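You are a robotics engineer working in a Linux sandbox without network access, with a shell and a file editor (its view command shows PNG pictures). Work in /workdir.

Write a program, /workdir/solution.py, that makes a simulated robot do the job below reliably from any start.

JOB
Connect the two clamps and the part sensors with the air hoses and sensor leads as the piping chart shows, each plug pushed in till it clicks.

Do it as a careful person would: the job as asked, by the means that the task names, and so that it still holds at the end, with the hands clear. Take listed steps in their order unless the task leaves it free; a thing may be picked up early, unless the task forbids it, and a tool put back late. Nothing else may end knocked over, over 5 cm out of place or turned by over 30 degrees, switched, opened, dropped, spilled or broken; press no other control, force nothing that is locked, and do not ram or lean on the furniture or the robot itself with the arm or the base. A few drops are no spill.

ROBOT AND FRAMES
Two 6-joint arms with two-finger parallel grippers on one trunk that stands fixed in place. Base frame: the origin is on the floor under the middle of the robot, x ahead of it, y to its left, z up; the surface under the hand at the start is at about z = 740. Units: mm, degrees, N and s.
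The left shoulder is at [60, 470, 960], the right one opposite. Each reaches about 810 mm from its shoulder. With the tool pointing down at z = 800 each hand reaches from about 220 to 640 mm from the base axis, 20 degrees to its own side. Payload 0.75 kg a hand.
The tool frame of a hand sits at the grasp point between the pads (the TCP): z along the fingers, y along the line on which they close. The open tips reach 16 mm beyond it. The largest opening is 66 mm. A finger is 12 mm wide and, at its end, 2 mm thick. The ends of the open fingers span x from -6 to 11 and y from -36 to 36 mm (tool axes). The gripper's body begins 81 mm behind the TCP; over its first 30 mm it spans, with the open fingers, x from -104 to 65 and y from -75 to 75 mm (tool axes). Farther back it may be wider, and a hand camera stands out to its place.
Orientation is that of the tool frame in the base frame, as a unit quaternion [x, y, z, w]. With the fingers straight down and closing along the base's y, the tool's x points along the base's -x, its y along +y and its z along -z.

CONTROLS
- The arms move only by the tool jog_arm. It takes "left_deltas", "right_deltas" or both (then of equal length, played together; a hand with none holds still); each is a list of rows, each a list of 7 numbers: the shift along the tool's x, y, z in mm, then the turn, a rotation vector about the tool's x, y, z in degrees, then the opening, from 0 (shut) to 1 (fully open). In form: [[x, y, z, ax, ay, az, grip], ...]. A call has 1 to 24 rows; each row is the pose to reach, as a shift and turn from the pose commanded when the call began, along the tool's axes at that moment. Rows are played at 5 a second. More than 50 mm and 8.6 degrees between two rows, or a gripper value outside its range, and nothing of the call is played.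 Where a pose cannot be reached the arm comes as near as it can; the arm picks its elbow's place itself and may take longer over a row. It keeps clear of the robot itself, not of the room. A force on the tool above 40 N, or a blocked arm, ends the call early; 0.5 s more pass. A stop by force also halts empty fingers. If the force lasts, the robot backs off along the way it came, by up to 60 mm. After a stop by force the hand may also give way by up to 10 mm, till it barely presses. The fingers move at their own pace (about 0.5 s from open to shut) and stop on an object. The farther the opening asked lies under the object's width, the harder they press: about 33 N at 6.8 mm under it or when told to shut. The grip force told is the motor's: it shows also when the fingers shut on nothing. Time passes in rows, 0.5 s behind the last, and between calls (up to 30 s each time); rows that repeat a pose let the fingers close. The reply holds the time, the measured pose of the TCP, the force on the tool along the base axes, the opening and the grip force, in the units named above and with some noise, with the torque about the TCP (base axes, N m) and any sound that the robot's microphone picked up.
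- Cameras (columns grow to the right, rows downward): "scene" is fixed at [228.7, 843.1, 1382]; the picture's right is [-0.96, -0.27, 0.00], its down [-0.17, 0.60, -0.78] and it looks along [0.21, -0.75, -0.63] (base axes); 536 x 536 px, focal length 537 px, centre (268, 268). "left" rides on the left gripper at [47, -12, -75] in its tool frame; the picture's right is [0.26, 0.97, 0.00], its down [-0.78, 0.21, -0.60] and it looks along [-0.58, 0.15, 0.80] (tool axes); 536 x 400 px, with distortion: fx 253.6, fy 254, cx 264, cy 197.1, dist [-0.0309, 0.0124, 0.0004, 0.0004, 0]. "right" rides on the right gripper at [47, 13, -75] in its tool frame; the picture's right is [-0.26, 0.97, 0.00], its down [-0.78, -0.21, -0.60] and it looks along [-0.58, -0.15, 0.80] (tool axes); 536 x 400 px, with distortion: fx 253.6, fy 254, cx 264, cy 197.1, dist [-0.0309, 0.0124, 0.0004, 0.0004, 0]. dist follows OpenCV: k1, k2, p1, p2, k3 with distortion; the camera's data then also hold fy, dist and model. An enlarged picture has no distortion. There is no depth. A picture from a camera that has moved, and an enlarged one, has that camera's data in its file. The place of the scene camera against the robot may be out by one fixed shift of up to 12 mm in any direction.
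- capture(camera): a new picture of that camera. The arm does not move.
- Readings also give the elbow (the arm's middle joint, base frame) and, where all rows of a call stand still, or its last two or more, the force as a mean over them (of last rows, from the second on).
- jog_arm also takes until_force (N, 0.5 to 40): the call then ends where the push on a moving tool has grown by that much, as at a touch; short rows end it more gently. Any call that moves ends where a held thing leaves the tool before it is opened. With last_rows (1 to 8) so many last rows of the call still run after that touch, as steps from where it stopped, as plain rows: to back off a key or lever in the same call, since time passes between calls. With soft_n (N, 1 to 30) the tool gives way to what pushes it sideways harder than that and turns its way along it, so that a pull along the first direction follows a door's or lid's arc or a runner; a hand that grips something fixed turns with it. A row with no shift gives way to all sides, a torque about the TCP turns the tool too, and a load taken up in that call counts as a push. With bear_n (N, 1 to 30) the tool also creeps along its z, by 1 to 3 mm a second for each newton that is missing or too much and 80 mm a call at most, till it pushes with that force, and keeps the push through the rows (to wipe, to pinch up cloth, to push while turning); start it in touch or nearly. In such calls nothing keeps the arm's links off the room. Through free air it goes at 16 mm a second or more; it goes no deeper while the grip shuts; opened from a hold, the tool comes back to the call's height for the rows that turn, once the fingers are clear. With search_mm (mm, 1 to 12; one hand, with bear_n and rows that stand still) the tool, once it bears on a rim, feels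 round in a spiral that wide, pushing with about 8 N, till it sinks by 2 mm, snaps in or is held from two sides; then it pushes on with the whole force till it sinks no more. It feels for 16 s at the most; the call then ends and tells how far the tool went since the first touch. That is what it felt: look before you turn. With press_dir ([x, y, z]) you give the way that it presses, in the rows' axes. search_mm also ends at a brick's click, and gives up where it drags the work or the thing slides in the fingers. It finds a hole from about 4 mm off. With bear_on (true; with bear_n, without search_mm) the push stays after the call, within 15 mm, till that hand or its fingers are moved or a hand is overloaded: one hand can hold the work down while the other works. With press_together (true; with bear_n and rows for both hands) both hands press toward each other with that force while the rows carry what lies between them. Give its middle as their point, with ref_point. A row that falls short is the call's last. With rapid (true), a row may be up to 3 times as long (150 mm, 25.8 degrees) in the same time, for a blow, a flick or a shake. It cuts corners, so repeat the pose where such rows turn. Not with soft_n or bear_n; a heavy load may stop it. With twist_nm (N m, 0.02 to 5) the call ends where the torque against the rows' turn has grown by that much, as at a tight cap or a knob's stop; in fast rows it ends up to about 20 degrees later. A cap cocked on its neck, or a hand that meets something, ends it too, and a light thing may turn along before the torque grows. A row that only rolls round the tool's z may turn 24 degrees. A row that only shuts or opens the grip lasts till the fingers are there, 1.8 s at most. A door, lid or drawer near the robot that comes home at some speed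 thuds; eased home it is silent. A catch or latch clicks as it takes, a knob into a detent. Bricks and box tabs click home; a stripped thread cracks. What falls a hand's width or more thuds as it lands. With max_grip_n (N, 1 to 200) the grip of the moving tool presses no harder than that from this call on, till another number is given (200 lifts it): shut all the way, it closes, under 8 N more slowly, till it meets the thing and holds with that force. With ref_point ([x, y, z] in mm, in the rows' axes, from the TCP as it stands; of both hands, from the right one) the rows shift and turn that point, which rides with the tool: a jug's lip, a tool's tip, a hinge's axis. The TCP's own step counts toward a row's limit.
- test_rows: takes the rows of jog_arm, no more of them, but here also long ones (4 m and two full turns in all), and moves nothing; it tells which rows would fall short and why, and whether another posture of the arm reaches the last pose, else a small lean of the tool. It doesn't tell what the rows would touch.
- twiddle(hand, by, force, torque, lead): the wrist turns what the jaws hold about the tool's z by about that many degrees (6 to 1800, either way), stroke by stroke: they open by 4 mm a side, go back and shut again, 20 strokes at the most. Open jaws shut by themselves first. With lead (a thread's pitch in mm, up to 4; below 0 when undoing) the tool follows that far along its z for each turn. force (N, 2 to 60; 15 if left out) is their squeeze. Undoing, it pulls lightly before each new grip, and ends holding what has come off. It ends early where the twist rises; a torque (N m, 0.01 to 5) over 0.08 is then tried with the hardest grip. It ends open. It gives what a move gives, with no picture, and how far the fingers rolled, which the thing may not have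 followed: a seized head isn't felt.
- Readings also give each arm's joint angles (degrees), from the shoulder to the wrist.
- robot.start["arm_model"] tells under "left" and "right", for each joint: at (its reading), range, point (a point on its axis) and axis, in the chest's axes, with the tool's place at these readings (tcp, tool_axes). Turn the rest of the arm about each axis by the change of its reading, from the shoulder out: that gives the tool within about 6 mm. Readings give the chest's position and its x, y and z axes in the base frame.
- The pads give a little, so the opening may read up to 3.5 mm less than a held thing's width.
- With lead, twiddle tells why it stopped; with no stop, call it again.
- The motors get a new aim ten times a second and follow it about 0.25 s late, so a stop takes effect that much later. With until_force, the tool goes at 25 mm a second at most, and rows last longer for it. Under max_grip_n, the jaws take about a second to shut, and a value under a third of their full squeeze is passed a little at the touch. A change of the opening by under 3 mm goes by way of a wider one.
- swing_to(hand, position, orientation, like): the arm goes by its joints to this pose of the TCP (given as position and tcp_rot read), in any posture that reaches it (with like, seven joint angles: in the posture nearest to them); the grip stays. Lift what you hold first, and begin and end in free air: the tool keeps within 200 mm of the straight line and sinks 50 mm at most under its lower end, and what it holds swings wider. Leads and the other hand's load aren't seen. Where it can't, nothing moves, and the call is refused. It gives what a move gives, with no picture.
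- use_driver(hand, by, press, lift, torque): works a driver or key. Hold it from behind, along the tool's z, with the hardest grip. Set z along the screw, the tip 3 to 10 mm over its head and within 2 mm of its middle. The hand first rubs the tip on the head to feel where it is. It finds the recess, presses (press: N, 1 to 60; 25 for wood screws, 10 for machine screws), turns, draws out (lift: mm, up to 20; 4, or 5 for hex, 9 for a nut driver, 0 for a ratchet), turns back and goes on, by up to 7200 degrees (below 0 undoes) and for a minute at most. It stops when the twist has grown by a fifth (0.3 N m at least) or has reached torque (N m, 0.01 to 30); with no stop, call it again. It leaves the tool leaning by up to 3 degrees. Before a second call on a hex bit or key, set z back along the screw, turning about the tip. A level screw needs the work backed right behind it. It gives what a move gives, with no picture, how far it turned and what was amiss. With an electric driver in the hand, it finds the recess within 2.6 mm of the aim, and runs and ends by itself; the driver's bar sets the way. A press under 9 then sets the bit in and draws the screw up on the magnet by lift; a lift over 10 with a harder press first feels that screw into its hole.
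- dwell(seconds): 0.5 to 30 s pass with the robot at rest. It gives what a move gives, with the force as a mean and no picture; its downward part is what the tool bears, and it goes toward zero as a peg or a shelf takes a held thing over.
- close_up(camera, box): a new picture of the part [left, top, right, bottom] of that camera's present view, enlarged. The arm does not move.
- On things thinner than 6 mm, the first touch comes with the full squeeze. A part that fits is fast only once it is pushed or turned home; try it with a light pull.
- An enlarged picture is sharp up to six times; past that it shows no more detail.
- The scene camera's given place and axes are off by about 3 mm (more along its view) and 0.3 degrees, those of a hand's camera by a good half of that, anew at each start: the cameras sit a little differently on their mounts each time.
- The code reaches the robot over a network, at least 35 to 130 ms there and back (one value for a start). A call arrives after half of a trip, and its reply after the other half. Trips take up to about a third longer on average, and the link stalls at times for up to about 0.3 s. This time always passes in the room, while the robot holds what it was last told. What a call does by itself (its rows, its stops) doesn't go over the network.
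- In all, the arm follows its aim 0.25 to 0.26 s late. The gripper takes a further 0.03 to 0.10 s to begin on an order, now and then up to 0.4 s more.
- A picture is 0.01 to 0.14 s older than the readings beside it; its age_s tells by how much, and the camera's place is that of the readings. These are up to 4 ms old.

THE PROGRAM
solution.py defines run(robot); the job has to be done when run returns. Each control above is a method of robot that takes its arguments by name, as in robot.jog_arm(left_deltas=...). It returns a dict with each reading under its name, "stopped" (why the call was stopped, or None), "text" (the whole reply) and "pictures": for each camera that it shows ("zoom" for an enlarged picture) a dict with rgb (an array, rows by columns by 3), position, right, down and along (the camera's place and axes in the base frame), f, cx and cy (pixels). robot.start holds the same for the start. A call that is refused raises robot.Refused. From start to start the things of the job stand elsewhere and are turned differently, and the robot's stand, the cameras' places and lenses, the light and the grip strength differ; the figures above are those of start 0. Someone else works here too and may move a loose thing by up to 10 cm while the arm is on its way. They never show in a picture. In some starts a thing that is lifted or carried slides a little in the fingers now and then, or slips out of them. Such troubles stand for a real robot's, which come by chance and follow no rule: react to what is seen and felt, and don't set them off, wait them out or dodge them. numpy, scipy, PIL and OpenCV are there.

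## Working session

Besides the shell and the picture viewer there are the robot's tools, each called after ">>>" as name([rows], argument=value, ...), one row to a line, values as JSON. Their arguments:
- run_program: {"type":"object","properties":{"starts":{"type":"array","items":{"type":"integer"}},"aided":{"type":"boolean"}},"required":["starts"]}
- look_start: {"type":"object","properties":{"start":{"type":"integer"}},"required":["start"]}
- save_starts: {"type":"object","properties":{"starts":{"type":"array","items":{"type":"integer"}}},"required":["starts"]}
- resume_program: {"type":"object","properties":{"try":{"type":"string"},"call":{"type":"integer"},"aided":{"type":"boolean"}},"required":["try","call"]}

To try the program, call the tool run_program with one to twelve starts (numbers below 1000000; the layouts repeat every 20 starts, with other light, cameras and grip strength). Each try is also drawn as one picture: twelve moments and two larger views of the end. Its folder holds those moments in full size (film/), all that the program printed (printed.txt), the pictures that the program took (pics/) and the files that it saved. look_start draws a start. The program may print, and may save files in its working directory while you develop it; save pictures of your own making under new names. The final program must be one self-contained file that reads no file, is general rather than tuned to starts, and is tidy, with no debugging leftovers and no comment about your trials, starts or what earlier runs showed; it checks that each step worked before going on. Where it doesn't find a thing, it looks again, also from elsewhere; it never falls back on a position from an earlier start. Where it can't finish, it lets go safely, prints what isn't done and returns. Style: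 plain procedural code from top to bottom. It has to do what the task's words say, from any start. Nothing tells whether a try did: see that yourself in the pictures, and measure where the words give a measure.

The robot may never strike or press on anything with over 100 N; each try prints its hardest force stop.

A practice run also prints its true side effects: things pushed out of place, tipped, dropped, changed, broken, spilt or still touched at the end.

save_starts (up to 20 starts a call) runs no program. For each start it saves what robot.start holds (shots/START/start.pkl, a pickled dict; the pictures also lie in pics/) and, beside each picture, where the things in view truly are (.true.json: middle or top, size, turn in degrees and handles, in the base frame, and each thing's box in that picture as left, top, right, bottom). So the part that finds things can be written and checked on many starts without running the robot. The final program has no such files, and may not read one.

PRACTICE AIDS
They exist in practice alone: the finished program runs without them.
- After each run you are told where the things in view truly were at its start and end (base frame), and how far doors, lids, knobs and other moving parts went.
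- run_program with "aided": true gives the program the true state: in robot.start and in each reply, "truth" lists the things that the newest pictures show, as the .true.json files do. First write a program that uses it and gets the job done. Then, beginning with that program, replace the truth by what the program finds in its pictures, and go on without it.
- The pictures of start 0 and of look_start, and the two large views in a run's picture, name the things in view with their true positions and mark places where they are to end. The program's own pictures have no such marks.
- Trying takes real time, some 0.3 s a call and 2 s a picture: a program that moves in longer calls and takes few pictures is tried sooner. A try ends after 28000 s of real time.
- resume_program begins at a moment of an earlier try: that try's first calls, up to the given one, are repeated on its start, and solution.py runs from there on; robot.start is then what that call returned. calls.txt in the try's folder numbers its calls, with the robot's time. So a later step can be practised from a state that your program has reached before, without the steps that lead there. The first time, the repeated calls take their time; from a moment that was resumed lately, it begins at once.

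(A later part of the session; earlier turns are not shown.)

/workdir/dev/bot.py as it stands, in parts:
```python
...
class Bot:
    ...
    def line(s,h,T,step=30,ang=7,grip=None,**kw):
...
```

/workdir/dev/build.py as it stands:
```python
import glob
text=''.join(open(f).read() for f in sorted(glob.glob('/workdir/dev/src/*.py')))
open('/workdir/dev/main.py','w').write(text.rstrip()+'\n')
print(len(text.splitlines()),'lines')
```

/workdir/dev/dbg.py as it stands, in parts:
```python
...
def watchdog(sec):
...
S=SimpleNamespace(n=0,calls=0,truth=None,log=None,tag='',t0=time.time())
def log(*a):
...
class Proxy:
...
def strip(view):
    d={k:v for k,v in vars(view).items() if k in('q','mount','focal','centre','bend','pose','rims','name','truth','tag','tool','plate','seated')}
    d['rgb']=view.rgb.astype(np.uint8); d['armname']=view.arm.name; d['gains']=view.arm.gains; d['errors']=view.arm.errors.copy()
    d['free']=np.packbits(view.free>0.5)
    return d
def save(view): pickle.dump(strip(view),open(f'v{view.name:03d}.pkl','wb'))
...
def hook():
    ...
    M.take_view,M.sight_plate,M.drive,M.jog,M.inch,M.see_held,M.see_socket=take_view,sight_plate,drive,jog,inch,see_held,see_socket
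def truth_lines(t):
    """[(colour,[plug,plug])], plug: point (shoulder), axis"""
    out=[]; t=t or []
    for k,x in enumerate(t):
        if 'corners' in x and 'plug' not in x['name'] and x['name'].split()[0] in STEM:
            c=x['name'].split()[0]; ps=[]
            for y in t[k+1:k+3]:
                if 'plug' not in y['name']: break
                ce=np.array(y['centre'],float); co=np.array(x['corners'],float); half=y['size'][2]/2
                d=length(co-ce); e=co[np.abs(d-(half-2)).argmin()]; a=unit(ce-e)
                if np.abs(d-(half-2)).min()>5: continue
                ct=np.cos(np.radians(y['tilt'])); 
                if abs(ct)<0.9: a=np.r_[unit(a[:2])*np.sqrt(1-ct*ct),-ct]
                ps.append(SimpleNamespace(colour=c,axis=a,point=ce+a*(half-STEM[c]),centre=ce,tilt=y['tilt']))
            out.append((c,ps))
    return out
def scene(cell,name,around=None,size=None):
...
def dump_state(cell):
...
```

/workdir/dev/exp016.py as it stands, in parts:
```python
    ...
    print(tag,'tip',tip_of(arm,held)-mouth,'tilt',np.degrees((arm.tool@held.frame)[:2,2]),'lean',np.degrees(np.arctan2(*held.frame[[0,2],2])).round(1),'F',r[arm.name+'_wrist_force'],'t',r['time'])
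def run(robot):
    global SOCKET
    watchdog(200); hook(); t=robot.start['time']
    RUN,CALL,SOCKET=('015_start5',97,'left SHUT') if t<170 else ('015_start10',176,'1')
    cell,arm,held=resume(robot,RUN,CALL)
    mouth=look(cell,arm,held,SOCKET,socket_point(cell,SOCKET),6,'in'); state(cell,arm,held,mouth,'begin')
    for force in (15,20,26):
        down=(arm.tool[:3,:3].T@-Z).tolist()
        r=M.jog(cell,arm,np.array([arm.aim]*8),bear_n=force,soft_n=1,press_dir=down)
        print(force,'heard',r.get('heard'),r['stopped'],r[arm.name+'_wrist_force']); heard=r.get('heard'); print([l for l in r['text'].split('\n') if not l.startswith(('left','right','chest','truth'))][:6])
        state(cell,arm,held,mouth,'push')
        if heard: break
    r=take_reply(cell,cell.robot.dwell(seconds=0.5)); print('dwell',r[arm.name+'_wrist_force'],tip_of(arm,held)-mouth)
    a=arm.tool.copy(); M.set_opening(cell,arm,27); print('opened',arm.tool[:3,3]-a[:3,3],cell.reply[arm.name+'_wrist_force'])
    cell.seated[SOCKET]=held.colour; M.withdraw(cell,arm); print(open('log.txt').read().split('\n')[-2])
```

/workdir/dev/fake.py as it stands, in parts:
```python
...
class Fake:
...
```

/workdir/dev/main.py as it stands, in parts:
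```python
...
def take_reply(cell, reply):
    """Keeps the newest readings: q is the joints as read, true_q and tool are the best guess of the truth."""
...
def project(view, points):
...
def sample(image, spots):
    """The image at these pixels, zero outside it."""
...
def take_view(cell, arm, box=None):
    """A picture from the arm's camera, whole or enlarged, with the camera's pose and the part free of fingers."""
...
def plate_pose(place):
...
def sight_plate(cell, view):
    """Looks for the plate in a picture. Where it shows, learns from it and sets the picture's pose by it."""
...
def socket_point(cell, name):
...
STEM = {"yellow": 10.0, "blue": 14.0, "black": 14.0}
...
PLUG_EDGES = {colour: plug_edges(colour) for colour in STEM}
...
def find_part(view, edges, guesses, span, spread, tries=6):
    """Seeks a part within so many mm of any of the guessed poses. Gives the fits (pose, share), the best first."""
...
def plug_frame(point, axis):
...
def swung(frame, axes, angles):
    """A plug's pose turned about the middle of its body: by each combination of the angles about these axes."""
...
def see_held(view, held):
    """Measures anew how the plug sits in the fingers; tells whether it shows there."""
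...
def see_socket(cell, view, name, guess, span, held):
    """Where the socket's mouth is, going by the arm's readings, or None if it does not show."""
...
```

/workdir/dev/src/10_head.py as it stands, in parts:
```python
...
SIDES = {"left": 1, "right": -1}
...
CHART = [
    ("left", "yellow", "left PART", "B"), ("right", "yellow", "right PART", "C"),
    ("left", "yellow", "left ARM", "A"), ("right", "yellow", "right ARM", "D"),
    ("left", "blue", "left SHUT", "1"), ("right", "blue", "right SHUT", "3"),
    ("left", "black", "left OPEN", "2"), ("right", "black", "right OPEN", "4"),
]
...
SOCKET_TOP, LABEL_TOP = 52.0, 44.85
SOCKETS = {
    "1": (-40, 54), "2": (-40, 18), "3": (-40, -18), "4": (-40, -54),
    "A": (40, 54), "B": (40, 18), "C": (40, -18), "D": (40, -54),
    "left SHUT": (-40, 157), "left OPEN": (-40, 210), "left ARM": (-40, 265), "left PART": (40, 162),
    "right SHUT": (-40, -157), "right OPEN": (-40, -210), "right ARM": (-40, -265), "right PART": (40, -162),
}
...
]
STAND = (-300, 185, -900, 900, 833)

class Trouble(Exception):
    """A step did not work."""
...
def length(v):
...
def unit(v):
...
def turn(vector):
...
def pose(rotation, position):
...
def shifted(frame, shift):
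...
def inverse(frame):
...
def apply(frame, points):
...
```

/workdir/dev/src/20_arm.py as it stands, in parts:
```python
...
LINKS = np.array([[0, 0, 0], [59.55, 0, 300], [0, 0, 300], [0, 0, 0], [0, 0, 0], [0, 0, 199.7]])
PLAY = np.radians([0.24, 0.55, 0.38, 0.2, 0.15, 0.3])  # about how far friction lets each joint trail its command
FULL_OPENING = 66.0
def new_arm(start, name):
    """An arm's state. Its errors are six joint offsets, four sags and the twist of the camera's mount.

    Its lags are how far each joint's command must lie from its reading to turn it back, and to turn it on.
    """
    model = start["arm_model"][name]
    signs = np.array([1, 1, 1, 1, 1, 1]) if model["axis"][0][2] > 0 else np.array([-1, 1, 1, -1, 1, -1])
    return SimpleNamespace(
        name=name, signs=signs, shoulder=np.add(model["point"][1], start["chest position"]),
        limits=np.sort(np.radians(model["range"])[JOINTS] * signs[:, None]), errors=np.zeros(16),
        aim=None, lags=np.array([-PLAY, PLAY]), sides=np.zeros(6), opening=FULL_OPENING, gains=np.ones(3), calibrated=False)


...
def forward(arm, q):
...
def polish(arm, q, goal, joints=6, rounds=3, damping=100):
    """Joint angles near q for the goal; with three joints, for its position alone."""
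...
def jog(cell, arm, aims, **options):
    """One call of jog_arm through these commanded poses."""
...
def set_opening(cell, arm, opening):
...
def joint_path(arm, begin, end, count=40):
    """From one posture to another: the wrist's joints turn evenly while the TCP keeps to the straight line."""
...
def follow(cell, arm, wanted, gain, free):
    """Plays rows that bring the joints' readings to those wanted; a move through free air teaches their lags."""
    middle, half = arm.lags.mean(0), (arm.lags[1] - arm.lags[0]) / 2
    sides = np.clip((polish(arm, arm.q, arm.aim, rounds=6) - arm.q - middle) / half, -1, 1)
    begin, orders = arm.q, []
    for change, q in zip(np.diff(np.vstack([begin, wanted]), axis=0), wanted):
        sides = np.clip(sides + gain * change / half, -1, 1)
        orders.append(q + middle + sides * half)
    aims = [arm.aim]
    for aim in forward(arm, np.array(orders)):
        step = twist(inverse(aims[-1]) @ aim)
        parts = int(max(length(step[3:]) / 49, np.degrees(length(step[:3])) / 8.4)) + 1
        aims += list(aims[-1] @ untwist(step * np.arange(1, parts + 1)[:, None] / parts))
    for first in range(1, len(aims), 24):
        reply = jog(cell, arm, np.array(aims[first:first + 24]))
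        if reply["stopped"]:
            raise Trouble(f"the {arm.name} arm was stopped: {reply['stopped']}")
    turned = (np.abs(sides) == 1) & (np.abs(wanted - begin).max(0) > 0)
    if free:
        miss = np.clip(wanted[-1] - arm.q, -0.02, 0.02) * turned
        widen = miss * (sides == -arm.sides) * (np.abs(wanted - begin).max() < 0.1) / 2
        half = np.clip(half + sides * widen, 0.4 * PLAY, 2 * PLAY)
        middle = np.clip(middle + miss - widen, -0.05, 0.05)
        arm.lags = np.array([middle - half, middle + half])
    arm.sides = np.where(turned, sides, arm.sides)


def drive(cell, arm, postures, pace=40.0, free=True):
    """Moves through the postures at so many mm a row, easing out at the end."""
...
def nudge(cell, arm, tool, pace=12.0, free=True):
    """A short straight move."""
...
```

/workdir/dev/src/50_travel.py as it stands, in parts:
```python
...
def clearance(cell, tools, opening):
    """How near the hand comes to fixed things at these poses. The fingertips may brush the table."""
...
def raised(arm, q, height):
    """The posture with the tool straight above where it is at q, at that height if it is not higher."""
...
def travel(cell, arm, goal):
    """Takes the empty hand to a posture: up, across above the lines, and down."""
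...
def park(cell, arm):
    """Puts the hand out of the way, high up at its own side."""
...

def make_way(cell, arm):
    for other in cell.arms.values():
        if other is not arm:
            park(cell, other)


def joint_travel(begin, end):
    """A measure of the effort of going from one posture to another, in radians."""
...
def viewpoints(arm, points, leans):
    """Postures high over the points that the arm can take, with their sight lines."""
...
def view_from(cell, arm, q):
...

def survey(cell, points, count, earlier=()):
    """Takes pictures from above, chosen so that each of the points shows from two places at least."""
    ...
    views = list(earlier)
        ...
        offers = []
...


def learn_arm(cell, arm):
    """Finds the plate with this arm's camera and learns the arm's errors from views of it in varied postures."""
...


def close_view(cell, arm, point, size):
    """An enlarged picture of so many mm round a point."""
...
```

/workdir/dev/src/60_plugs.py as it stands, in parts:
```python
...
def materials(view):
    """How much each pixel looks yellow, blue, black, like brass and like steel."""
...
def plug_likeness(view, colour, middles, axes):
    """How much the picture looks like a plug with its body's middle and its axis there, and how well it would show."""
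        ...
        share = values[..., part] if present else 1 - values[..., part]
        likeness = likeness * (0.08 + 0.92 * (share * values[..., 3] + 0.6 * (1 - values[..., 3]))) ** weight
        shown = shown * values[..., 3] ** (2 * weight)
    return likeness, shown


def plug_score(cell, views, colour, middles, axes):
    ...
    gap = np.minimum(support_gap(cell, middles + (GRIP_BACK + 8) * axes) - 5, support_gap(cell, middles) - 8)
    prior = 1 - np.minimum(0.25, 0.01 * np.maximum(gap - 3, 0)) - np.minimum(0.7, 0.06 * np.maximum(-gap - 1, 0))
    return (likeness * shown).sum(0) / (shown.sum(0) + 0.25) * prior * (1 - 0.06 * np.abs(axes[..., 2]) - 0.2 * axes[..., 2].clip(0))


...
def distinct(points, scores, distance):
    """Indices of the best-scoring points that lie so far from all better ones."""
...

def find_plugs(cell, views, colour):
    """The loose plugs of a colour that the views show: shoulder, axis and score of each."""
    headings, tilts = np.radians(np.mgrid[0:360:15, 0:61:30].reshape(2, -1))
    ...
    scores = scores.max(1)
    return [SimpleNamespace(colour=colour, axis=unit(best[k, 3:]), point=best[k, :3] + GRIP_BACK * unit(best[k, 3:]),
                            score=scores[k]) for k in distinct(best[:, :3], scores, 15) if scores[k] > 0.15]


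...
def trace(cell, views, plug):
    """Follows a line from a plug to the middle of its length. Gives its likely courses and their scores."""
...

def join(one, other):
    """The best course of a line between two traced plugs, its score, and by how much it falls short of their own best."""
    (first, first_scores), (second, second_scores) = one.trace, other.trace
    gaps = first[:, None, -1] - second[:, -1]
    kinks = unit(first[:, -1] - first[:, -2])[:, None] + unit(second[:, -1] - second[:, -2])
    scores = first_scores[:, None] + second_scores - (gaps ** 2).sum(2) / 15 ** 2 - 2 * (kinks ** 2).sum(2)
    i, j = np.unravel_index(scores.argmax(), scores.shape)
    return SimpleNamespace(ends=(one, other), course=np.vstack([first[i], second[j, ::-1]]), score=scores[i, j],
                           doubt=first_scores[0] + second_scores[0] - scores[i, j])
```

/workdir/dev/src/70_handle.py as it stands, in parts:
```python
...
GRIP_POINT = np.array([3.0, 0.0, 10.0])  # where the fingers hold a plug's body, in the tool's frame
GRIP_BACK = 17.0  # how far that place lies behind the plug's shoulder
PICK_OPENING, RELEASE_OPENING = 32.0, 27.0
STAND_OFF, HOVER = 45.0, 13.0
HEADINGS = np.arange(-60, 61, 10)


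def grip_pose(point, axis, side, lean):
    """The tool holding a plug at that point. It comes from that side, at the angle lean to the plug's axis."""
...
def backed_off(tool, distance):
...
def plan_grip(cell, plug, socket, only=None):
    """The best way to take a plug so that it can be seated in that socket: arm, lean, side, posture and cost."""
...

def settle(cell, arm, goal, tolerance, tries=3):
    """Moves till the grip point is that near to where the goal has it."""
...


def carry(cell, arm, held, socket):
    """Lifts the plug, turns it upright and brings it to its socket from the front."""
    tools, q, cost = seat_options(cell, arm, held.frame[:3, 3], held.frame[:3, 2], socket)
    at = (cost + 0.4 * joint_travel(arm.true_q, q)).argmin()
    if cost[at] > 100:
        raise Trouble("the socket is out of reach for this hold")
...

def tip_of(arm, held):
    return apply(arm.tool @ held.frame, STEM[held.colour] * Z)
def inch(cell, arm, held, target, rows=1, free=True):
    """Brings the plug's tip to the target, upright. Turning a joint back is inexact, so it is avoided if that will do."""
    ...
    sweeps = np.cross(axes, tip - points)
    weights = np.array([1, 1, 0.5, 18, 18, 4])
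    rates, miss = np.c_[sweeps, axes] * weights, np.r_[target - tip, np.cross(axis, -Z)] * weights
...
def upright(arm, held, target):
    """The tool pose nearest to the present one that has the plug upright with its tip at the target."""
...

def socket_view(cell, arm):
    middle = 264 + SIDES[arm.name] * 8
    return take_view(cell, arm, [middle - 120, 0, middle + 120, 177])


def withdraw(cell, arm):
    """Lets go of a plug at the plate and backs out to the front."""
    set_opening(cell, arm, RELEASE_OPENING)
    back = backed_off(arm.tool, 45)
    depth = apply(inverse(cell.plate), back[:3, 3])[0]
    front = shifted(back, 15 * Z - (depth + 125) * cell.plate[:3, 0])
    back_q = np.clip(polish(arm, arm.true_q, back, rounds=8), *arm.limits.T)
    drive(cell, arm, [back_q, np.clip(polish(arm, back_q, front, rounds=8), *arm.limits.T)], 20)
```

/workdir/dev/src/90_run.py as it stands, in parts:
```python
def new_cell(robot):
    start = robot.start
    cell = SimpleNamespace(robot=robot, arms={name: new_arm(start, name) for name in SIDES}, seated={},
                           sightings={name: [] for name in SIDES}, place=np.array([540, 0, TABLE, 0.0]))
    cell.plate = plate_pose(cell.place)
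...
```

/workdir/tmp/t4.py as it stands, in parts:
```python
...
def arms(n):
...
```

```bash
cd /workdir && python3 - <<'E'
import re
def sub(f,a,b):
    s=open(f).read(); assert s.count(a)==1,(f,a,s.count(a)); open(f,'w').write(s.replace(a,b))
A='dev/src/20_arm.py'
sub(A,"[0.24, 0.55, 0.38, 0.2, 0.15, 0.3]","[0.24, 0.7, 0.38, 0.2, 0.15, 0.3]")
sub(A,"""        miss = np.clip(wanted[-1] - arm.q, -0.02, 0.02) * turned
""","""        miss = np.clip(wanted[-1] - arm.q, -0.03, 0.03) * turned
        miss -= np.clip(0.4 * miss, -0.002, 0.002)
""")
sub('dev/src/10_head.py',"STAND = (-300, 185, -900, 900, 833)","STAND = (-300, 191, -900, 900, 838)")
T='dev/src/50_travel.py'
s=open(T).read()
a=s.index('def survey('); b=s.index('def learn_arm(')
s=s[:a]+'''def survey(cell, points, count, views):
    """Adds pictures from above to the views, chosen so that each of the points shows well from two places."""
    choices = [(arm, *viewpoints(arm, points, (-38, -20, 0))) for arm in cell.arms.values()]
    for _ in range(count):
        offers = []
        for arm, q, ways, shows in choices:
            worth, cover = shows ** 2, np.zeros(len(points))
            for view in views:
                sights = points - view.pose[:3, 3]
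                seen = sample(view.free, project(view, points)) * np.minimum(1, 340 / length(sights)) ** 4
                worth = worth * (1 - seen * np.maximum(0, 1 - length(np.cross(ways, unit(sights))) / 0.3))
                cover += seen
            worth = (worth * 0.5 ** cover).mean(1) / (0.5 ** cover).mean() - 0.025 * joint_travel(arm.true_q, q)
            if len(q):
                offers.append((worth.max() - 0.08 * (arm is not cell.last), arm, q[worth.argmax()]))
        if offers:
            views.append(view_from(cell, *max(offers, key=lambda offer: offer[0])[1:]))
            sight_plate(cell, views[-1])


'''+s[b:]
s=s.replace('''def make_way(cell, arm):
''','''def make_way(cell, arm):
    cell.last = arm
''')
open(T,'w').write(s)

P='dev/src/60_plugs.py'
sub(P,"""        likeness = likeness * (0.08 + 0.92 * (share * values[..., 3] + 0.6 * (1 - values[..., 3]))) ** weight
        shown = shown * values[..., 3] ** (2 * weight)""","""        likeness = likeness * (0.08 + 0.92 * (share * values[..., 3] + 0.5 * (1 - values[..., 3]))) ** weight
        shown = shown * values[..., 3] ** (3 * weight)""")
sub(P,"""    prior = 1 - np.minimum(0.25, 0.01 * np.maximum(gap - 3, 0)) - np.minimum(0.7, 0.06 * np.maximum(-gap - 1, 0))
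    return (likeness * shown).sum(0) / (shown.sum(0) + 0.25) * prior * (1 - 0.06 * np.abs(axes[..., 2]) - 0.2 * axes[..., 2].clip(0))
""","""    prior = np.interp(gap, (-13, -1, 3, 28), (0.3, 1, 1, 0.75)) * np.interp(axes[..., 2], (-1, 0, 1), (0.92, 1, 0.7))
    return (likeness * shown).sum(0) / (shown.sum(0) + 0.15) * prior
""")
s=open(P).read()
s=s.replace('''    return [SimpleNamespace(colour=colour, axis=unit(best[k, 3:]), point=best[k, :3] + GRIP_BACK * unit(best[k, 3:]),
                            score=scores[k]) for k in distinct(best[:, :3], scores, 15) if scores[k] > 0.15]
''','''    return [new_plug(colour, best[k, :3] + GRIP_BACK * unit(best[k, 3:]), unit(best[k, 3:]), scores[k])
            for k in distinct(best[:, :3], scores, 14) if scores[k] > 0.25]
''')
s=s.replace('''def find_plugs(''','''def new_plug(colour, point, axis, score, socket=None):
    """A plug: point is its shoulder, and the axis runs towards its tip."""
    return SimpleNamespace(colour=colour, point=point, axis=axis, score=score, socket=socket, mate=None)


def find_plugs(''').replace('the views show: shoulder, axis and score of each.','the views show.')
a=s.index('def join(')
s=s[:a]+'''def join(one, other):
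    """The score of the best line between two traced plugs, and by how much it falls short of their own best courses."""
    (first, first_scores), (second, second_scores) = one.trace, other.trace
    gaps = first[:, None, -1] - second[:, -1]
    kinks = unit(first[:, -1] - first[:, -2])[:, None] + unit(second[:, -1] - second[:, -2])
    score = (first_scores[:, None] + second_scores - (gaps ** 2).sum(2) / 15 ** 2 - 2 * (kinks ** 2).sum(2)).max()
    return score, first_scores[0] + second_scores[0] - score


def half_plugged(cell, colour):
    """The sockets that hold a line of this colour whose other end is loose."""
    return [one for _, own, *pair in CHART for one, other in (pair, pair[::-1])
            if own == colour and one in cell.seated and other not in cell.seated]


def find_lines(cell, views, colour):
    """The loose plugs of a colour, each with the plug at its line's other end as its mate, where that shows."""
    loose = find_plugs(cell, views, colour)[:10]
    ends = loose + [new_plug(colour, socket_point(cell, name), -Z, 1.0, name) for name in half_plugged(cell, colour)]
    for end in ends:
        end.trace = trace(cell, views, end)
    lines = [(*join(one, other), one, other) for k, one in enumerate(ends) for other in ends[:k]]
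    for score, doubt, one, other in sorted(lines, key=lambda line: line[1] - line[0] - 20 * line[2].score * line[3].score):
        if score > 8 and doubt < 7 and one.mate is None and other.mate is None:
            one.mate, other.mate = other, one
    return loose, ends[len(loose):]


def see_plug(view, plug):
    """The exact pose of a plug in a picture from near by, or None."""
    ray, level = unit(plug.point - view.pose[:3, 3]), unit(np.cross(plug.axis, plug.point - view.pose[:3, 3]))
    for span, swings, tilts in ((12, (-8, 0, 8), (0,)), (18, (-18, -9, 0, 9, 18), (-20, 0, 20))):
        guesses = swung(plug_frame(plug.point, plug.axis), (plug.axis, ray, level), ((0, 20, 40), swings, tilts))
        offers = []
        for frame, share in find_part(view, PLUG_EDGES[plug.colour], guesses, span, (0.2, 0.2, 0.2, 5, 5, 5), 8):
            likeness, _ = plug_likeness(view, plug.colour, apply(frame, -GRIP_BACK * Z), frame[:3, 2])
            aside = length(np.cross(frame[:3, 3] - plug.point, ray))
            if share > 0.38 and likeness > 0.2:
                offers.append((share * likeness ** 0.3 * np.exp(-(aside / 25) ** 2), frame))
        if offers:
            return max(offers, key=lambda offer: offer[0])[1]
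    return None


def room_beside(view, frame, sideways):
    """How far from a plug's axis the next line or plug begins, on the nearer side."""
    offsets = np.arange(11.0, 23)
    along = apply(frame, np.arange(-26, -7, 3)[:, None] * Z) - 3 * Z
    places = along[:, None] + (np.array([[1], [-1]]) * offsets)[:, None, :, None] * sideways
    spots = project(view, places)
    clutter = (sample(materials(view)[..., :4].max(2) * view.free, spots)).mean(1).max(0)
    return offsets[clutter > 0.4].min(initial=23)
'''
open(P,'w').write(s)

H='dev/src/70_handle.py'
s=open(H).read()
a=s.index('def settle('); b=s.index('def carry(')
s=s[:a]+'''def socket_view(cell, arm):
    middle = 264 + SIDES[arm.name] * 8
    return take_view(cell, arm, [middle - 120, 0, middle + 120, 177])


def approach(cell, plug, grip, socket):
    """Brings the open hand up to a plug and looks at it from there. Gives the grip, the plug's pose and the picture."""
    arm = grip.arm
    make_way(cell, arm)
    arm.opening = FULL_OPENING
    travel(cell, arm, grip.q)
    for _ in range(3):
        view = close_view(cell, arm, plug.point - 10 * plug.axis, 90)
        frame = see_plug(view, plug)
        if frame is None:
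            raise Trouble(f"the {plug.colour} plug does not show where it was seen")
        if length(frame[:3, 3] - plug.point) < 14 and frame[:3, 2] @ plug.axis > np.cos(np.radians(14)):
            break
        plug = new_plug(plug.colour, frame[:3, 3], frame[:3, 2], plug.score)
        grip = plan_grip(cell, plug, socket, arm)
        if grip.cost > TOO_COSTLY:
            raise Trouble(f"the {plug.colour} plug is out of reach")
        if np.abs(grip.q - arm.true_q).max() < 0.6:
            drive(cell, arm, [grip.q], 20)
        else:
            travel(cell, arm, grip.q)
    return grip, frame, view


def take(cell, plug, grip, socket):
    """Picks a plug up and checks how it sits in the fingers."""
    grip, frame, view = approach(cell, plug, grip, socket)
    arm, axis = grip.arm, frame[:3, 2]
    tool = grip_pose(apply(frame, -GRIP_BACK * Z), axis, unit(grip.side - axis * (grip.side @ axis)), np.array(grip.lean))
    tool = shifted(tool, max(0.0, cell.place[2] + 5 - apply(tool, GRIP_POINT)[2]) * Z)
    arm.opening = float(np.clip(2 * room_beside(view, frame, tool[:3, 1]) - 8, 23, PICK_OPENING))
    nudge(cell, arm, backed_off(tool, 18))
    nudge(cell, arm, tool, 8, False)
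    held = SimpleNamespace(colour=plug.colour, frame=inverse(arm.tool) @ frame, share=1.0, source=arm.true_q)
    held.frame[1, 3] = 0
    set_opening(cell, arm, 0.0)
    if not 12.5 < arm.width < 19.5:
        raise Trouble(f"the fingers closed to {arm.width} mm, not on the plug alone")
    arm.held = held
    nudge(cell, arm, shifted(arm.tool, 40 * Z), 15)
    if not see_held(socket_view(cell, arm), held):
        raise Trouble("the plug does not show in the fingers")
    return arm


'''+s[b:]
s=s.replace("HEADINGS = np.arange(-60, 61, 10)\n","HEADINGS = np.arange(-60, 61, 10)\nTOO_COSTLY = 30.0\n")
s=s.replace('''def carry(cell, arm, held, socket):
    """Lifts the plug, turns it upright and brings it to its socket from the front."""
''','''def ferry(cell, arm, goal):
    """Postures that take a held plug over to the goal, as low as is safe, for its line is short."""
    for height in (850, 875, 900, 930):
        up, over = raised(arm, arm.true_q, height), raised(arm, goal, height)
        if clearance(cell, forward(arm, joint_path(arm, up, over, 20)), 16).min() > 12:
            break
    return [up, over, goal]


def in_front(cell, arm, q, rise, depth):
    """The posture that has the tool higher by so much, and drawn back till it is so far in front of the plate's middle."""
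    tool = forward(arm, q)
    back = max(0.0, apply(inverse(cell.plate), tool[:3, 3])[0] + depth)
    return np.clip(polish(arm, q, shifted(tool, rise * Z - back * cell.plate[:3, 0]), rounds=8), *arm.limits.T)


def carry(cell, arm, socket):
    """Lifts the plug, turns it upright and brings it to its socket from the front."""
    held = arm.held
''')
a=s.index("    if cost[at] > 100:"); b=s.index('def tip_of(')
s=s[:a]+'''    if cost[at] > TOO_COSTLY:
        raise Trouble("the socket is out of reach for this hold")
    hover = polish(arm, q[at], shifted(tools[at], (STEM[held.colour] + HOVER) * Z), rounds=8)
    drive(cell, arm, ferry(cell, arm, in_front(cell, arm, hover, 25, 113)) + [hover], 22)


'''+s[b:]
s=s.replace("    weights = np.array([1, 1, 0.5, 18, 18, 4])","    weights = np.array([1, 1, 0.5, 18, 18, 6])")
a=s.rindex('def socket_view(')
s=s[:a]+'''def look_at_socket(cell, arm, socket, span):
    """Measures the held plug and the socket's mouth in one picture; tells whether both show."""
    view = socket_view(cell, arm)
    shows = see_held(view, arm.held)
    mouth = see_socket(cell, view, socket, arm.held.mouth, span, arm.held)
    if mouth is not None:
        arm.held.mouth = mouth
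    return shows and mouth is not None


def tip_offset(arm):
    """How far the held plug's tip is beside the socket's middle, and how deep it is in."""
    offset = tip_of(arm, arm.held) - arm.held.mouth
    return length(offset[:2]), -offset[2]


def enter(cell, arm, socket):
    """Sets the plug's tip into the socket by sight; tells whether it went in."""
    held = arm.held
    shows = look_at_socket(cell, arm, socket, 8)
    if held.frame[2, 2] < np.cos(np.radians(82)):
        raise Trouble("the plug has turned too far in the fingers")
    nudge(cell, arm, upright(arm, held, held.mouth + 8 * Z), 8)
    inch(cell, arm, held, held.mouth + 5 * Z)
    look_at_socket(cell, arm, socket, 4 if shows else 8)
    for height in (3, 1.5, 1, 1, 1):
        inch(cell, arm, held, held.mouth + height * Z)
        if height < 2 and tip_offset(arm)[0] < 0.5:
            break
    inch(cell, arm, held, held.mouth - 4 * Z, 2, False)
    look_at_socket(cell, arm, socket, 3)
    aside, depth = tip_offset(arm)
    return aside < 2.2 and depth > 0.9


def press(cell, arm, force, rows):
    """Presses straight down with that force, giving way to the sides; tells whether a plug clicked in."""
    down = arm.tool[:3, :3].T @ -Z
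    reply = jog(cell, arm, np.array([arm.aim] * rows), bear_n=force, soft_n=1, press_dir=down.tolist())
    return "snap" in str(reply.get("heard"))


def ease_off(cell, arm):
    press(cell, arm, 1, 7)


def push_home(cell, arm, socket):
    """Pushes the plug in, harder step by step, till it clicks; tells whether it did."""
    for force in (19, 25, 31):
        clicked = press(cell, arm, force, 8)
        if clicked or cell.reply["stopped"]:
            break
        look_at_socket(cell, arm, socket, 3)
        if tip_offset(arm)[1] < 2.5:
            break
    ease_off(cell, arm)
    return clicked


def insert(cell, arm, socket):
    arm.held.mouth = socket_point(cell, socket)
    for _ in range(5):
        if enter(cell, arm, socket) and push_home(cell, arm, socket):
            return
        nudge(cell, arm, shifted(arm.tool, (tip_offset(arm)[1] + HOVER + 2) * Z), 8)
    raise Trouble("the plug does not click in")


def let_go(cell, arm):
    """Opens the fingers and backs out; from the plate, to the front."""
    arm.held = None
    set_opening(cell, arm, max(RELEASE_OPENING, arm.width + 6) if arm.width < 50 else FULL_OPENING)
    back = np.clip(polish(arm, arm.true_q, backed_off(arm.tool, 45), rounds=8), *arm.limits.T)
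    drive(cell, arm, [back, in_front(cell, arm, back, 15, 125)] if arm.tool[2, 2] > -0.75 else [back], 20)


def put_back(cell, arm):
    """Lays a held plug down where it was taken."""
    if arm.held is not None and arm.width > 8:
        source = raised(arm, arm.held.source, forward(arm, arm.held.source)[2, 3] + 6)
        if length(arm.tool[:3, 3] - forward(arm, source)[:3, 3]) > 60:
            drive(cell, arm, [in_front(cell, arm, arm.true_q, 25, 113)], 22)
            drive(cell, arm, ferry(cell, arm, raised(arm, source, forward(arm, source)[2, 3] + 25)), 22)
        drive(cell, arm, [source], 12, False)
'''
open(H,'w').write(s)
sub(A,"calibrated=False)","calibrated=False,\n        held=None)")
sub(A,"sides=np.zeros(6), opening=FULL_OPENING, gains=np.ones(3), calibrated=False,\n        held=None)","sides=np.zeros(6), opening=FULL_OPENING, gains=np.ones(3),\n        calibrated=False, held=None)")

R='dev/src/90_run.py'
s=open(R).read()
s=s.replace("seated={},\n","seated=[], last=None,\n")
s='''

# ---------------------------------------------------------------- the job

def table_points(cell, side, near, far):
    """Places on the table in front of the plate, between two distances from its middle towards that side."""
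    points = apply(cell.plate, np.mgrid[-380:-79:30, near:far + 1:30, 8:9].reshape(3, -1).T * [1, SIDES[side], 1])
    return points[points[:, 0] > 215]


def reach_points(cell, socket, heading, spread):
    """Where a line that has one end in the socket may arch and come down, so many degrees about a heading."""
    course = np.array([(0, 95), (50, 150), (110, 145), (170, 100), (200, 40), (240, 20), (270, 8), (310, 8)])
    spokes = turn((heading + np.radians(np.linspace(-spread, spread, spread // 6 + 1)))[:, None] * Z) @ X
    foot = socket_point(cell, socket) - SOCKET_TOP * Z
    points = (foot + course[:, None, :1] * spokes + course[:, None, 1:] * Z).reshape(-1, 3)
    return points[points[:, 0] > 200]


def drawback(plug, failed):
    """Grows where a plug shows badly, and where taking one has failed before."""
    return 5 * max(0.0, 0.7 - plug.score) + 3 * sum(length(plug.point - point) < 30 for point in failed)


def choose_new_line(cell, side, colour, socket, failed):
    """A plug of a loose line, best the inner one of a line on this side, and the grip for it."""
    views, offers = [], []
    for near, far, count, bearable in ((-30, 240, 2, 6), (200, 520, 2, 9), (-150, 300, 1, 14), (-520, 0, 3, TOO_COSTLY)):
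        survey(cell, table_points(cell, side, near, far), count, views)
        loose, seated = find_lines(cell, views, colour)
        offers = []
        for plug in loose:
            if plug.mate.socket is None if plug.mate else plug.score > 0.45 and plug.trace[1][0] > 8 + 3 * bool(seated):
                here, middle = apply(inverse(cell.plate), np.array([plug.point, plug.trace[0][0, -1]])) * [1, SIDES[side], 1]
                grip = plan_grip(cell, plug, socket)
                cost = grip.cost + drawback(plug, failed) + 2.5 * (here[1] > middle[1]) + 15 * (middle[1] < 0)
                offers.append((cost - middle[0] / 200 - 1, plug, grip))
        if offers and min(offer[0] for offer in offers) < bearable:
            return min(offers, key=lambda offer: offer[0])[1:]
    raise Trouble(f"no loose {colour} line is in reach")


def choose_free_end(cell, side, colour, socket, other):
    """The loose plug of the line that sits in the other socket, and the grip for it."""
    views, heading = [], cell.place[3] + SIDES[side] * np.radians(115)
    for swing, spread, count in ((0, 24, 2), (20, 48, 1), (-50, 48, 2), (90, 60, 2), (0, 180, 2)):
        survey(cell, reach_points(cell, other, heading + SIDES[side] * np.radians(swing), spread), count, views)
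        for plug in find_lines(cell, views, colour)[0]:
            if plug.mate and plug.mate.socket == other:
                grip = plan_grip(cell, plug, socket)
                if grip.cost > TOO_COSTLY:
                    raise Trouble(f"the free end of the line at {other} is out of reach")
                return plug, grip
    raise Trouble(f"the free end of the line at {other} does not show")


def recover(cell):
    """Lays down whatever the working hand holds and gets it clear."""
    for step in (put_back, let_go):
        try:
            if cell.last.held is not None or cell.last.tool[2, 3] < 900:
                step(cell, cell.last)
        except Trouble as trouble:
            print(trouble)


def plug_in(cell, side, colour, socket, other):
    """Gets the right plug into a socket, trying several times."""
    failed = []
    for _ in range(6):
        try:
            if other in cell.seated:
                plug, grip = choose_free_end(cell, side, colour, socket, other)
            else:
                plug, grip = choose_new_line(cell, side, colour, socket, failed)
            failed.append(plug.point)
            arm = take(cell, plug, grip, socket)
            carry(cell, arm, socket)
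            insert(cell, arm, socket)
            cell.seated.append(socket)
            let_go(cell, arm)
        except Trouble as trouble:
            print(f"{socket}: {trouble}")
            recover(cell)
        if socket in cell.seated:
            return

'''+s+'''

def run(robot):
    cell = new_cell(robot)
    try:
        for arm in cell.arms.values():
            learn_arm(cell, arm)
        for side, colour, device, block in CHART:
            plug_in(cell, side, colour, device, block)
            if device in cell.seated:
                plug_in(cell, side, colour, block, device)
        for arm in cell.arms.values():
            park(cell, arm)
    except Trouble as trouble:
        print(trouble)
    missing = [name for name in SOCKETS if name not in cell.seated]
    print("Not plugged in: " + ", ".join(missing) if missing else "All eight lines are connected.")
'''
open(R,'w').write(s)
E
python3 dev/build.py; cat dev/fake.py | head -50; cat tmp/t2.py | head -30
```

```text
1420 lines
"""kinematic stand-in for the robot, to catch coding errors (pictures are the start's)"""
import pickle,numpy as np,sys
sys.path.insert(0,'/workdir/dev')
import main as M
from main import *
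class Fake:
    class Refused(Exception): pass
    def __init__(s,n=0):
        s.start=pickle.load(open(f'/workdir/shots/{n}/start.pkl','rb')); s.cell=M.new_cell(s); s.q={h:a.q.copy() for h,a in s.cell.arms.items()}; s.rows=0
    def reply(s):
        r=dict(s.start); r['stopped']=None
        for h,a in s.cell.arms.items():
            T=forward(a,s.q[h]); r[h+'_position']=T[:3,3].round(1).tolist(); r[h+'_tcp_rot']=Rotation.from_matrix(T[:3,:3]).as_quat().round(3).tolist()
            j=np.zeros(7); j[JOINTS]=np.degrees(s.q[h]*a.signs); r[h+'_joint angles']=j.round(1).tolist()
        return r
    def jog_arm(s,**kw):
        for h,a in s.cell.arms.items():
            rows=kw.get(h+'_deltas')
            if rows is None: continue
            assert 1<=len(rows)<=24
            T0=last=forward(a,s.q[h])
            for r in rows:
                T=T0@pose(turn(np.radians(r[3:6])),r[:3]); d=twist(inverse(last)@T); s.rows+=1
                assert length(d[3:])<=50 and np.degrees(length(d[:3]))<=8.6,d
                s.q[h]=polish(a,s.q[h],T,rounds=12); last=T
        return s.reply()
    def capture(s,camera):
        r=s.reply(); p=dict(s.start['pictures'][camera]); a=s.cell.arms[camera]; C=forward(a,s.q[camera])@a.mount
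        p.update(position=C[:3,3],right=C[:3,0],down=C[:3,1],along=C[:3,2]); r['pictures']={camera:p,'zoom':p}; return r
    def close_up(s,camera,box): return s.capture(camera)
import sys,os; sys.path.insert(0,'/workdir/dev'); sys.path.insert(0,'/workdir')
os.makedirs('/workdir/tmp/dry',exist_ok=True); os.chdir('/workdir/tmp/dry')
from dbg import *
import fake, json
n=int(sys.argv[1])
def sp(cell,view): view.rims=100; cell.sightings[view.arm.name].append(0); cell.place=np.array([508,2,740,-0.02]); cell.plate=plate_pose(cell.place); return True
M.sight_plate=sp
T=json.load(open(f'/workdir/shots/{n}/pics/000_scene.true.json'))['things']
oc=fake.Fake.capture
def cap(s,camera): r=oc(s,camera) if camera!='scene' else dict(pictures=dict(scene=s.start['pictures']['scene'],zoom=s.start['pictures']['scene'])); r['truth']=T; return r
fake.Fake.capture=cap
import solution
f=fake.Fake(n); solution.run(f); print('rows',f.rows)
```

```bash
cd /workdir && df -h . | tail -1; du -sh runs; python3 - <<'E'
def sub(f,a,b):
    s=open(f).read(); assert s.count(a)==1,(f,a,s.count(a)); open(f,'w').write(s.replace(a,b))
H='dev/src/70_handle.py'
sub(H,"""    drive(cell, arm, [back, in_front(cell, arm, back, 15, 125)] if arm.tool[2, 2] > -0.75 else [back], 20)
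""","""    drive(cell, arm, [back, in_front(cell, arm, back, 15, 125)] if over_plate(cell, arm) else [back], 20)
""")
sub(H,"""def let_go(""","""def over_plate(cell, arm):
    x, y, z = apply(inverse(cell.plate), arm.tool[:3, 3])
    return abs(x) < 85 and abs(y) < 310 and z > 55


def let_go(""")
sub(H,"""        if length(arm.tool[:3, 3] - forward(arm, source)[:3, 3]) > 60:
            drive(cell, arm, [in_front(cell, arm, arm.true_q, 25, 113)], 22)
""","""        if length(arm.tool[:3, 3] - forward(arm, source)[:3, 3]) > 60:
            if over_plate(cell, arm):
                drive(cell, arm, [in_front(cell, arm, arm.true_q, *way) for way in ((20, -100), (35, 113))], 22)
""")
s=open('dev/dbg.py').read()
s=s.replace("def truth_lines(t):",'''def hook2():
    """logs for the whole pipeline"""
    fl,pg,tk,ca,ins,lg,rec,sp,rb,pr=M.find_lines,M.plan_grip,M.take,M.carry,M.insert,M.let_go,M.recover,M.see_plug,M.room_beside,M.press
    def loc(cell,p): return apply(inverse(cell.plate),p).round().astype(int).tolist()
    def find_lines(cell,views,colour):
        t=time.process_time(); loose,seated=fl(cell,views,colour); ends=loose+seated; ix=lambda e:[id(x) for x in ends].index(id(e))
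        log('LINES',colour,[v.name for v in views],f'{time.process_time()-t:.1f}s')
        for k,p in enumerate(ends): log('    ',k,p.socket or '',round(p.score,2),loc(cell,p.point),p.axis.round(2).tolist(),'tr',round(p.trace[1][0],1),*(() if p.mate is None else ('mate',ix(p.mate),np.round(join(p,p.mate),1))))
        return loose,seated
    def take(cell,plug,grip,socket):
        log('TAKE',socket,loc(cell,plug.point),plug.axis.round(2).tolist(),'cost',round(grip.cost,1),grip.arm.name,grip.lean,grip.side.round(2).tolist(),'t',cell.reply['time']); S.tag='take '+socket; dump_state(cell)
        arm=tk(cell,plug,grip,socket); pickle.dump(arm.held,open(f'held{S.calls:04d}.pkl','wb')); return arm
    def see_plug(view,plug):
        t=time.process_time(); f=sp(view,plug); view.plug=(plug.colour,plug.point,plug.axis); save(view)
        log('  near',None if f is None else (f[:3,3]-plug.point,round(np.degrees(np.arccos(min(1,f[:3,2]@plug.axis))))),f'{time.process_time()-t:.1f}s'); return f
    def room_beside(*a): r=rb(*a); log('  room',r); return r
    def insert(cell,arm,socket):
        S.tag='ins '+socket; log('INSERT',socket,'t',cell.reply['time']); ins(cell,arm,socket); log('SEATED',socket,'t',cell.reply['time']); S.tag='survey'
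    def press(cell,arm,force,rows):
        r=pr(cell,arm,force,rows); log('   press',force,r,'tip',tip_of(arm,arm.held)-arm.held.mouth,'F',cell.reply[arm.name+'_wrist_force']); return r
    def recover(cell):
        log('TROUBLE',repr(sys.exc_info()[1])); scene(cell,'trouble',cell.last.tool[:3,3]*[1,1,0]+[0,0,800],600); S.tag='recover'; rec(cell); S.tag='survey'
    M.find_lines,M.take,M.see_plug,M.room_beside,M.insert,M.press,M.recover=find_lines,take,see_plug,room_beside,insert,press,recover
    nc=M.new_cell
    def new_cell(robot): S.cell=nc(robot); return S.cell
    M.new_cell=new_cell
def full(robot,limit):
    watchdog(limit); hook(); hook2(); M.run(Proxy(robot)); cell=S.cell; log('END t',cell.reply['time'])
    scene(cell,'end',apply(cell.plate,np.array([0,0,100])),700)
def truth_lines(t):''').replace("'tool','plate','seated')","'tool','plate','seated','plug')")
open('dev/dbg.py','w').write(s)
E
python3 dev/build.py
cat > solution.py <<'E'
import sys; sys.path.insert(0,'/workdir/dev')
from dbg import *
def ease_off(cell,arm):
    k=len(cell.seated)%3; log('  EASE',k); t=cell.reply['time']; a=arm.tool[:3,3].copy()
    if k==0: M.press(cell,arm,1,7)
    elif k==1:
        aim=forward(arm,arm.q)
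        try:
            r=cell.robot.swing_to(hand=arm.name,position=aim[:3,3].tolist(),orientation=Rotation.from_matrix(aim[:3,:3]).as_quat().tolist(),like=cell.reply[arm.name+'_joint angles'])
            arm.aim=aim; take_reply(cell,r)
        except cell.robot.Refused as e: log('refused',e); M.press(cell,arm,1,7)
    else:
        M.jog(cell,arm,np.array([shifted(arm.aim,4*k*Z) for k in range(1,8)]),until_force=8)
    log('  eased',round(cell.reply['time']-t,1),arm.tool[:3,3]-a,cell.reply[arm.name+'_wrist_force'])
M.ease_off=ease_off
def run(robot):
    full(robot,1700)
E
cat > tmp/t2.py <<'E'
import sys,os; sys.path.insert(0,'/workdir/dev'); sys.path.insert(0,'/workdir')
os.makedirs('/workdir/tmp/dry',exist_ok=True); os.chdir('/workdir/tmp/dry')
from dbg import *
import fake, json
n=int(sys.argv[1])
def sp(cell,view): view.rims=100; cell.sightings[view.arm.name].append(0); cell.place=np.array([508,2,740,-0.02]); cell.plate=plate_pose(cell.place); return True
M.sight_plate=sp
oc=fake.Fake.capture
def cap(s,camera): return oc(s,camera) if camera!='scene' else dict(pictures=dict(scene=s.start['pictures']['scene'],zoom=s.start['pictures']['scene']))
fake.Fake.capture=cap
fake.Fake.swing_to=lambda s,**k:s.reply()
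rng=np.random.default_rng(0)
fp=M.find_plugs
def find_plugs(cell,views,c):
    fp(cell,views[:1],c); s=1 if len(cell.seated)%4<2 else -1
    return [new_plug(c,np.array([340,40*s,748.]),-s*Y,0.8),new_plug(c,np.array([340,420*s,748.]),s*Y,0.8)][len(cell.seated)%2:]
M.find_plugs=find_plugs; M.join=lambda a,b:(20,1)
import dbg; dbg.join=M.join
osp=M.see_plug
M.see_plug=lambda v,p:(osp(v,p),plug_frame(p.point,p.axis))[1]
M.see_held=lambda v,h:rng.random()>0.15
M.see_socket=lambda cell,v,n,g,s,h:g
oj=fake.Fake.jog_arm
def ja(s,**k):
    r=oj(s,**k)
    if 'bear_n' in k and rng.random()>0.4: r['heard']='snap'
    return r
fake.Fake.jog_arm=ja
orr=fake.Fake.reply
def reply(s): r=orr(s); r['left_opening']=r['right_opening']=16.; return r
fake.Fake.reply=reply
M.CHART[:]=M.CHART[:2]
import solution
f=fake.Fake(n); solution.run(f); print('rows',f.rows)
E
timeout 500 python3 tmp/t2.py 0; grep -v "drive\|inch\|sight" tmp/dry/log.txt | head -40
```

```text
/dev/vda        252G  2.4G   79G   3% /
887M	runs
1426 lines
[c29 v12 2s] LINES yellow [11, 12] 0.8s
[c29 v12 2s]      0  0.8 [-169, 35, 8] [-0.0, -1.0, -0.0] tr -4.4 mate 1 [20  1]
[c29 v12 2s]      1  0.8 [-176, 415, 8] [0.0, 1.0, 0.0] tr -2.8 mate 0 [20  1]
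[c29 v12 2s] TAKE left PART [-169, 35, 8] [-0.0, -1.0, -0.0] cost 2.1 left 56.0 [0.0, 0.0, 1.0] t 0.0
[c32 v13 2s]   near (array([0., 0., 0.]), 0) 0.4s
[c32 v13 2s]   room 17.0
[c37 v14 2s]   held 1.0 [24.2  0.  25.2] [55.9  0. ] w 16.0
[c39 v14 2s] INSERT left PART t 0.0
[c40 v15 2s]   held 1.0 [24.2  0.  25.2] [55.9  0. ] w 16.0Traceback (most recent call last):
  File "/workdir/tmp/t2.py", line 34, in <module>
    f=fake.Fake(n); solution.run(f); print('rows',f.rows)
                    ~~~~~~~~~~~~^^^
  File "/workdir/solution.py", line 17, in run
    full(robot,1700)
    ~~~~^^^^^^^^^^^^
  File "/workdir/dev/dbg.py", line 87, in full
    watchdog(limit); hook(); hook2(); M.run(Proxy(robot)); cell=S.cell; log('END t',cell.reply['time'])
                                      ~~~~~^^^^^^^^^^^^^^
  File "/workdir/dev/main.py", line 1418, in run
    plug_in(cell, side, colour, device, block)
    ~~~~~~~^^^^^^^^^^^^^^^^^^^^^^^^^^^^^^^^^^^
  File "/workdir/dev/main.py", line 1388, in plug_in
    insert(cell, arm, socket)
    ~~~~~~^^^^^^^^^^^^^^^^^^^
  File "/workdir/dev/dbg.py", line 77, in insert
    S.tag='ins '+socket; log('INSERT',socket,'t',cell.reply['time']); ins(cell,arm,socket); log('SEATED',socket,'t',cell.reply['time']); S.tag='survey'
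                                                                      ~~~^^^^^^^^^^^^^^^^^
  File "/workdir/dev/main.py", line 1282, in insert
    if enter(cell, arm, socket) and push_home(cell, arm, socket):
       ~~~~~^^^^^^^^^^^^^^^^^^^
  File "/workdir/dev/main.py", line 1239, in enter
    shows = look_at_socket(cell, arm, socket, 8)
  File "/workdir/dev/main.py", line 1224, in look_at_socket
    mouth = see_socket(cell, view, socket, arm.held.mouth, span, arm.held)
  File "/workdir/dev/dbg.py", line 55, in see_socket
    m=ss(cell,view,name,guess,span,held); log('  socket',round(view.share,2),None if m is None else (m-socket_point(cell,name),'TIP',tip_of(view.arm,held)-m))
                                                               ^^^^^^^^^^
AttributeError: 'types.SimpleNamespace' object has no attribute 'share'
```

```bash
cd /workdir && sed -i 's/^M.see_socket=.*/M.see_socket=lambda cell,v,n,g,s,h:(setattr(v,"share",1),g)[1]/' tmp/t2.py && timeout 500 python3 tmp/t2.py 0; grep -v "drive\|inch\|sight\|held\|socket" tmp/dry/log.txt | tail -22
```

```text
right PART: the plug does not show in the fingers
Not plugged in: 1, 2, 3, 4, A, D, left SHUT, left OPEN, left ARM, right SHUT, right OPEN, right ARM
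rows 948
[c108 v32 8s] INSERT right PART t 0.0
[c118 v35 8s]   reply jog_arm None | heard snap []
[c118 v35 8s]    press 19 True tip [-0.4 -0.3 -4.8] F [-0.2, -0.1, 0.8]
[c118 v35 8s]   EASE 2
[c119 v35 8s]   eased 0.0 [-0. -0. 28.] [-0.2, -0.1, 0.8]
[c119 v35 8s] SEATED right PART t 0.0
[c125 v37 9s] LINES yellow [36, 37] 0.9s
[c125 v37 9s]      0  0.8 [-160, -425, 8] [-0.0, -1.0, -0.0] tr 0.1 mate 1 [20  1]
[c125 v37 9s]      1 right PART 1.0 [40, -162, 52] [-0.0, -0.0, -1.0] tr 1.3 mate 0 [20  1]
[c125 v37 9s] TAKE C [-160, -425, 8] [-0.0, -1.0, -0.0] cost 1.9 right 56.0 [0.0, 0.0, 1.0] t 0.0
[c127 v38 10s]   near (array([0., 0., 0.]), 0) 0.4s
[c127 v38 10s]   room 14.0
[c134 v39 10s] INSERT C t 0.0
[c143 v42 10s]    press 19 False tip [-0.1 -0.  -4.1] F [-0.2, -0.1, 0.8]
[c145 v43 10s]   reply jog_arm None | heard snap []
[c145 v43 10s]    press 25 True tip [-0.1 -0.  -4.1] F [-0.2, -0.1, 0.8]
[c145 v43 10s]   EASE 0
[c146 v43 10s]   reply jog_arm None | heard snap []
[c146 v43 10s]    press 1 True tip [-0.1 -0.  -4.1] F [-0.2, -0.1, 0.8]
[c146 v43 10s]   eased 0.0 [0. 0. 0.] [-0.2, -0.1, 0.8]
[c146 v43 10s] SEATED C t 0.0
[c149 v43 10s] END t 0.0
```

```bash
cd /workdir && sed -i 's/full(robot,1700)/full(robot,1000)/' solution.py && cp solution.py dev/exp019.py
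```

```text
(no output)
```

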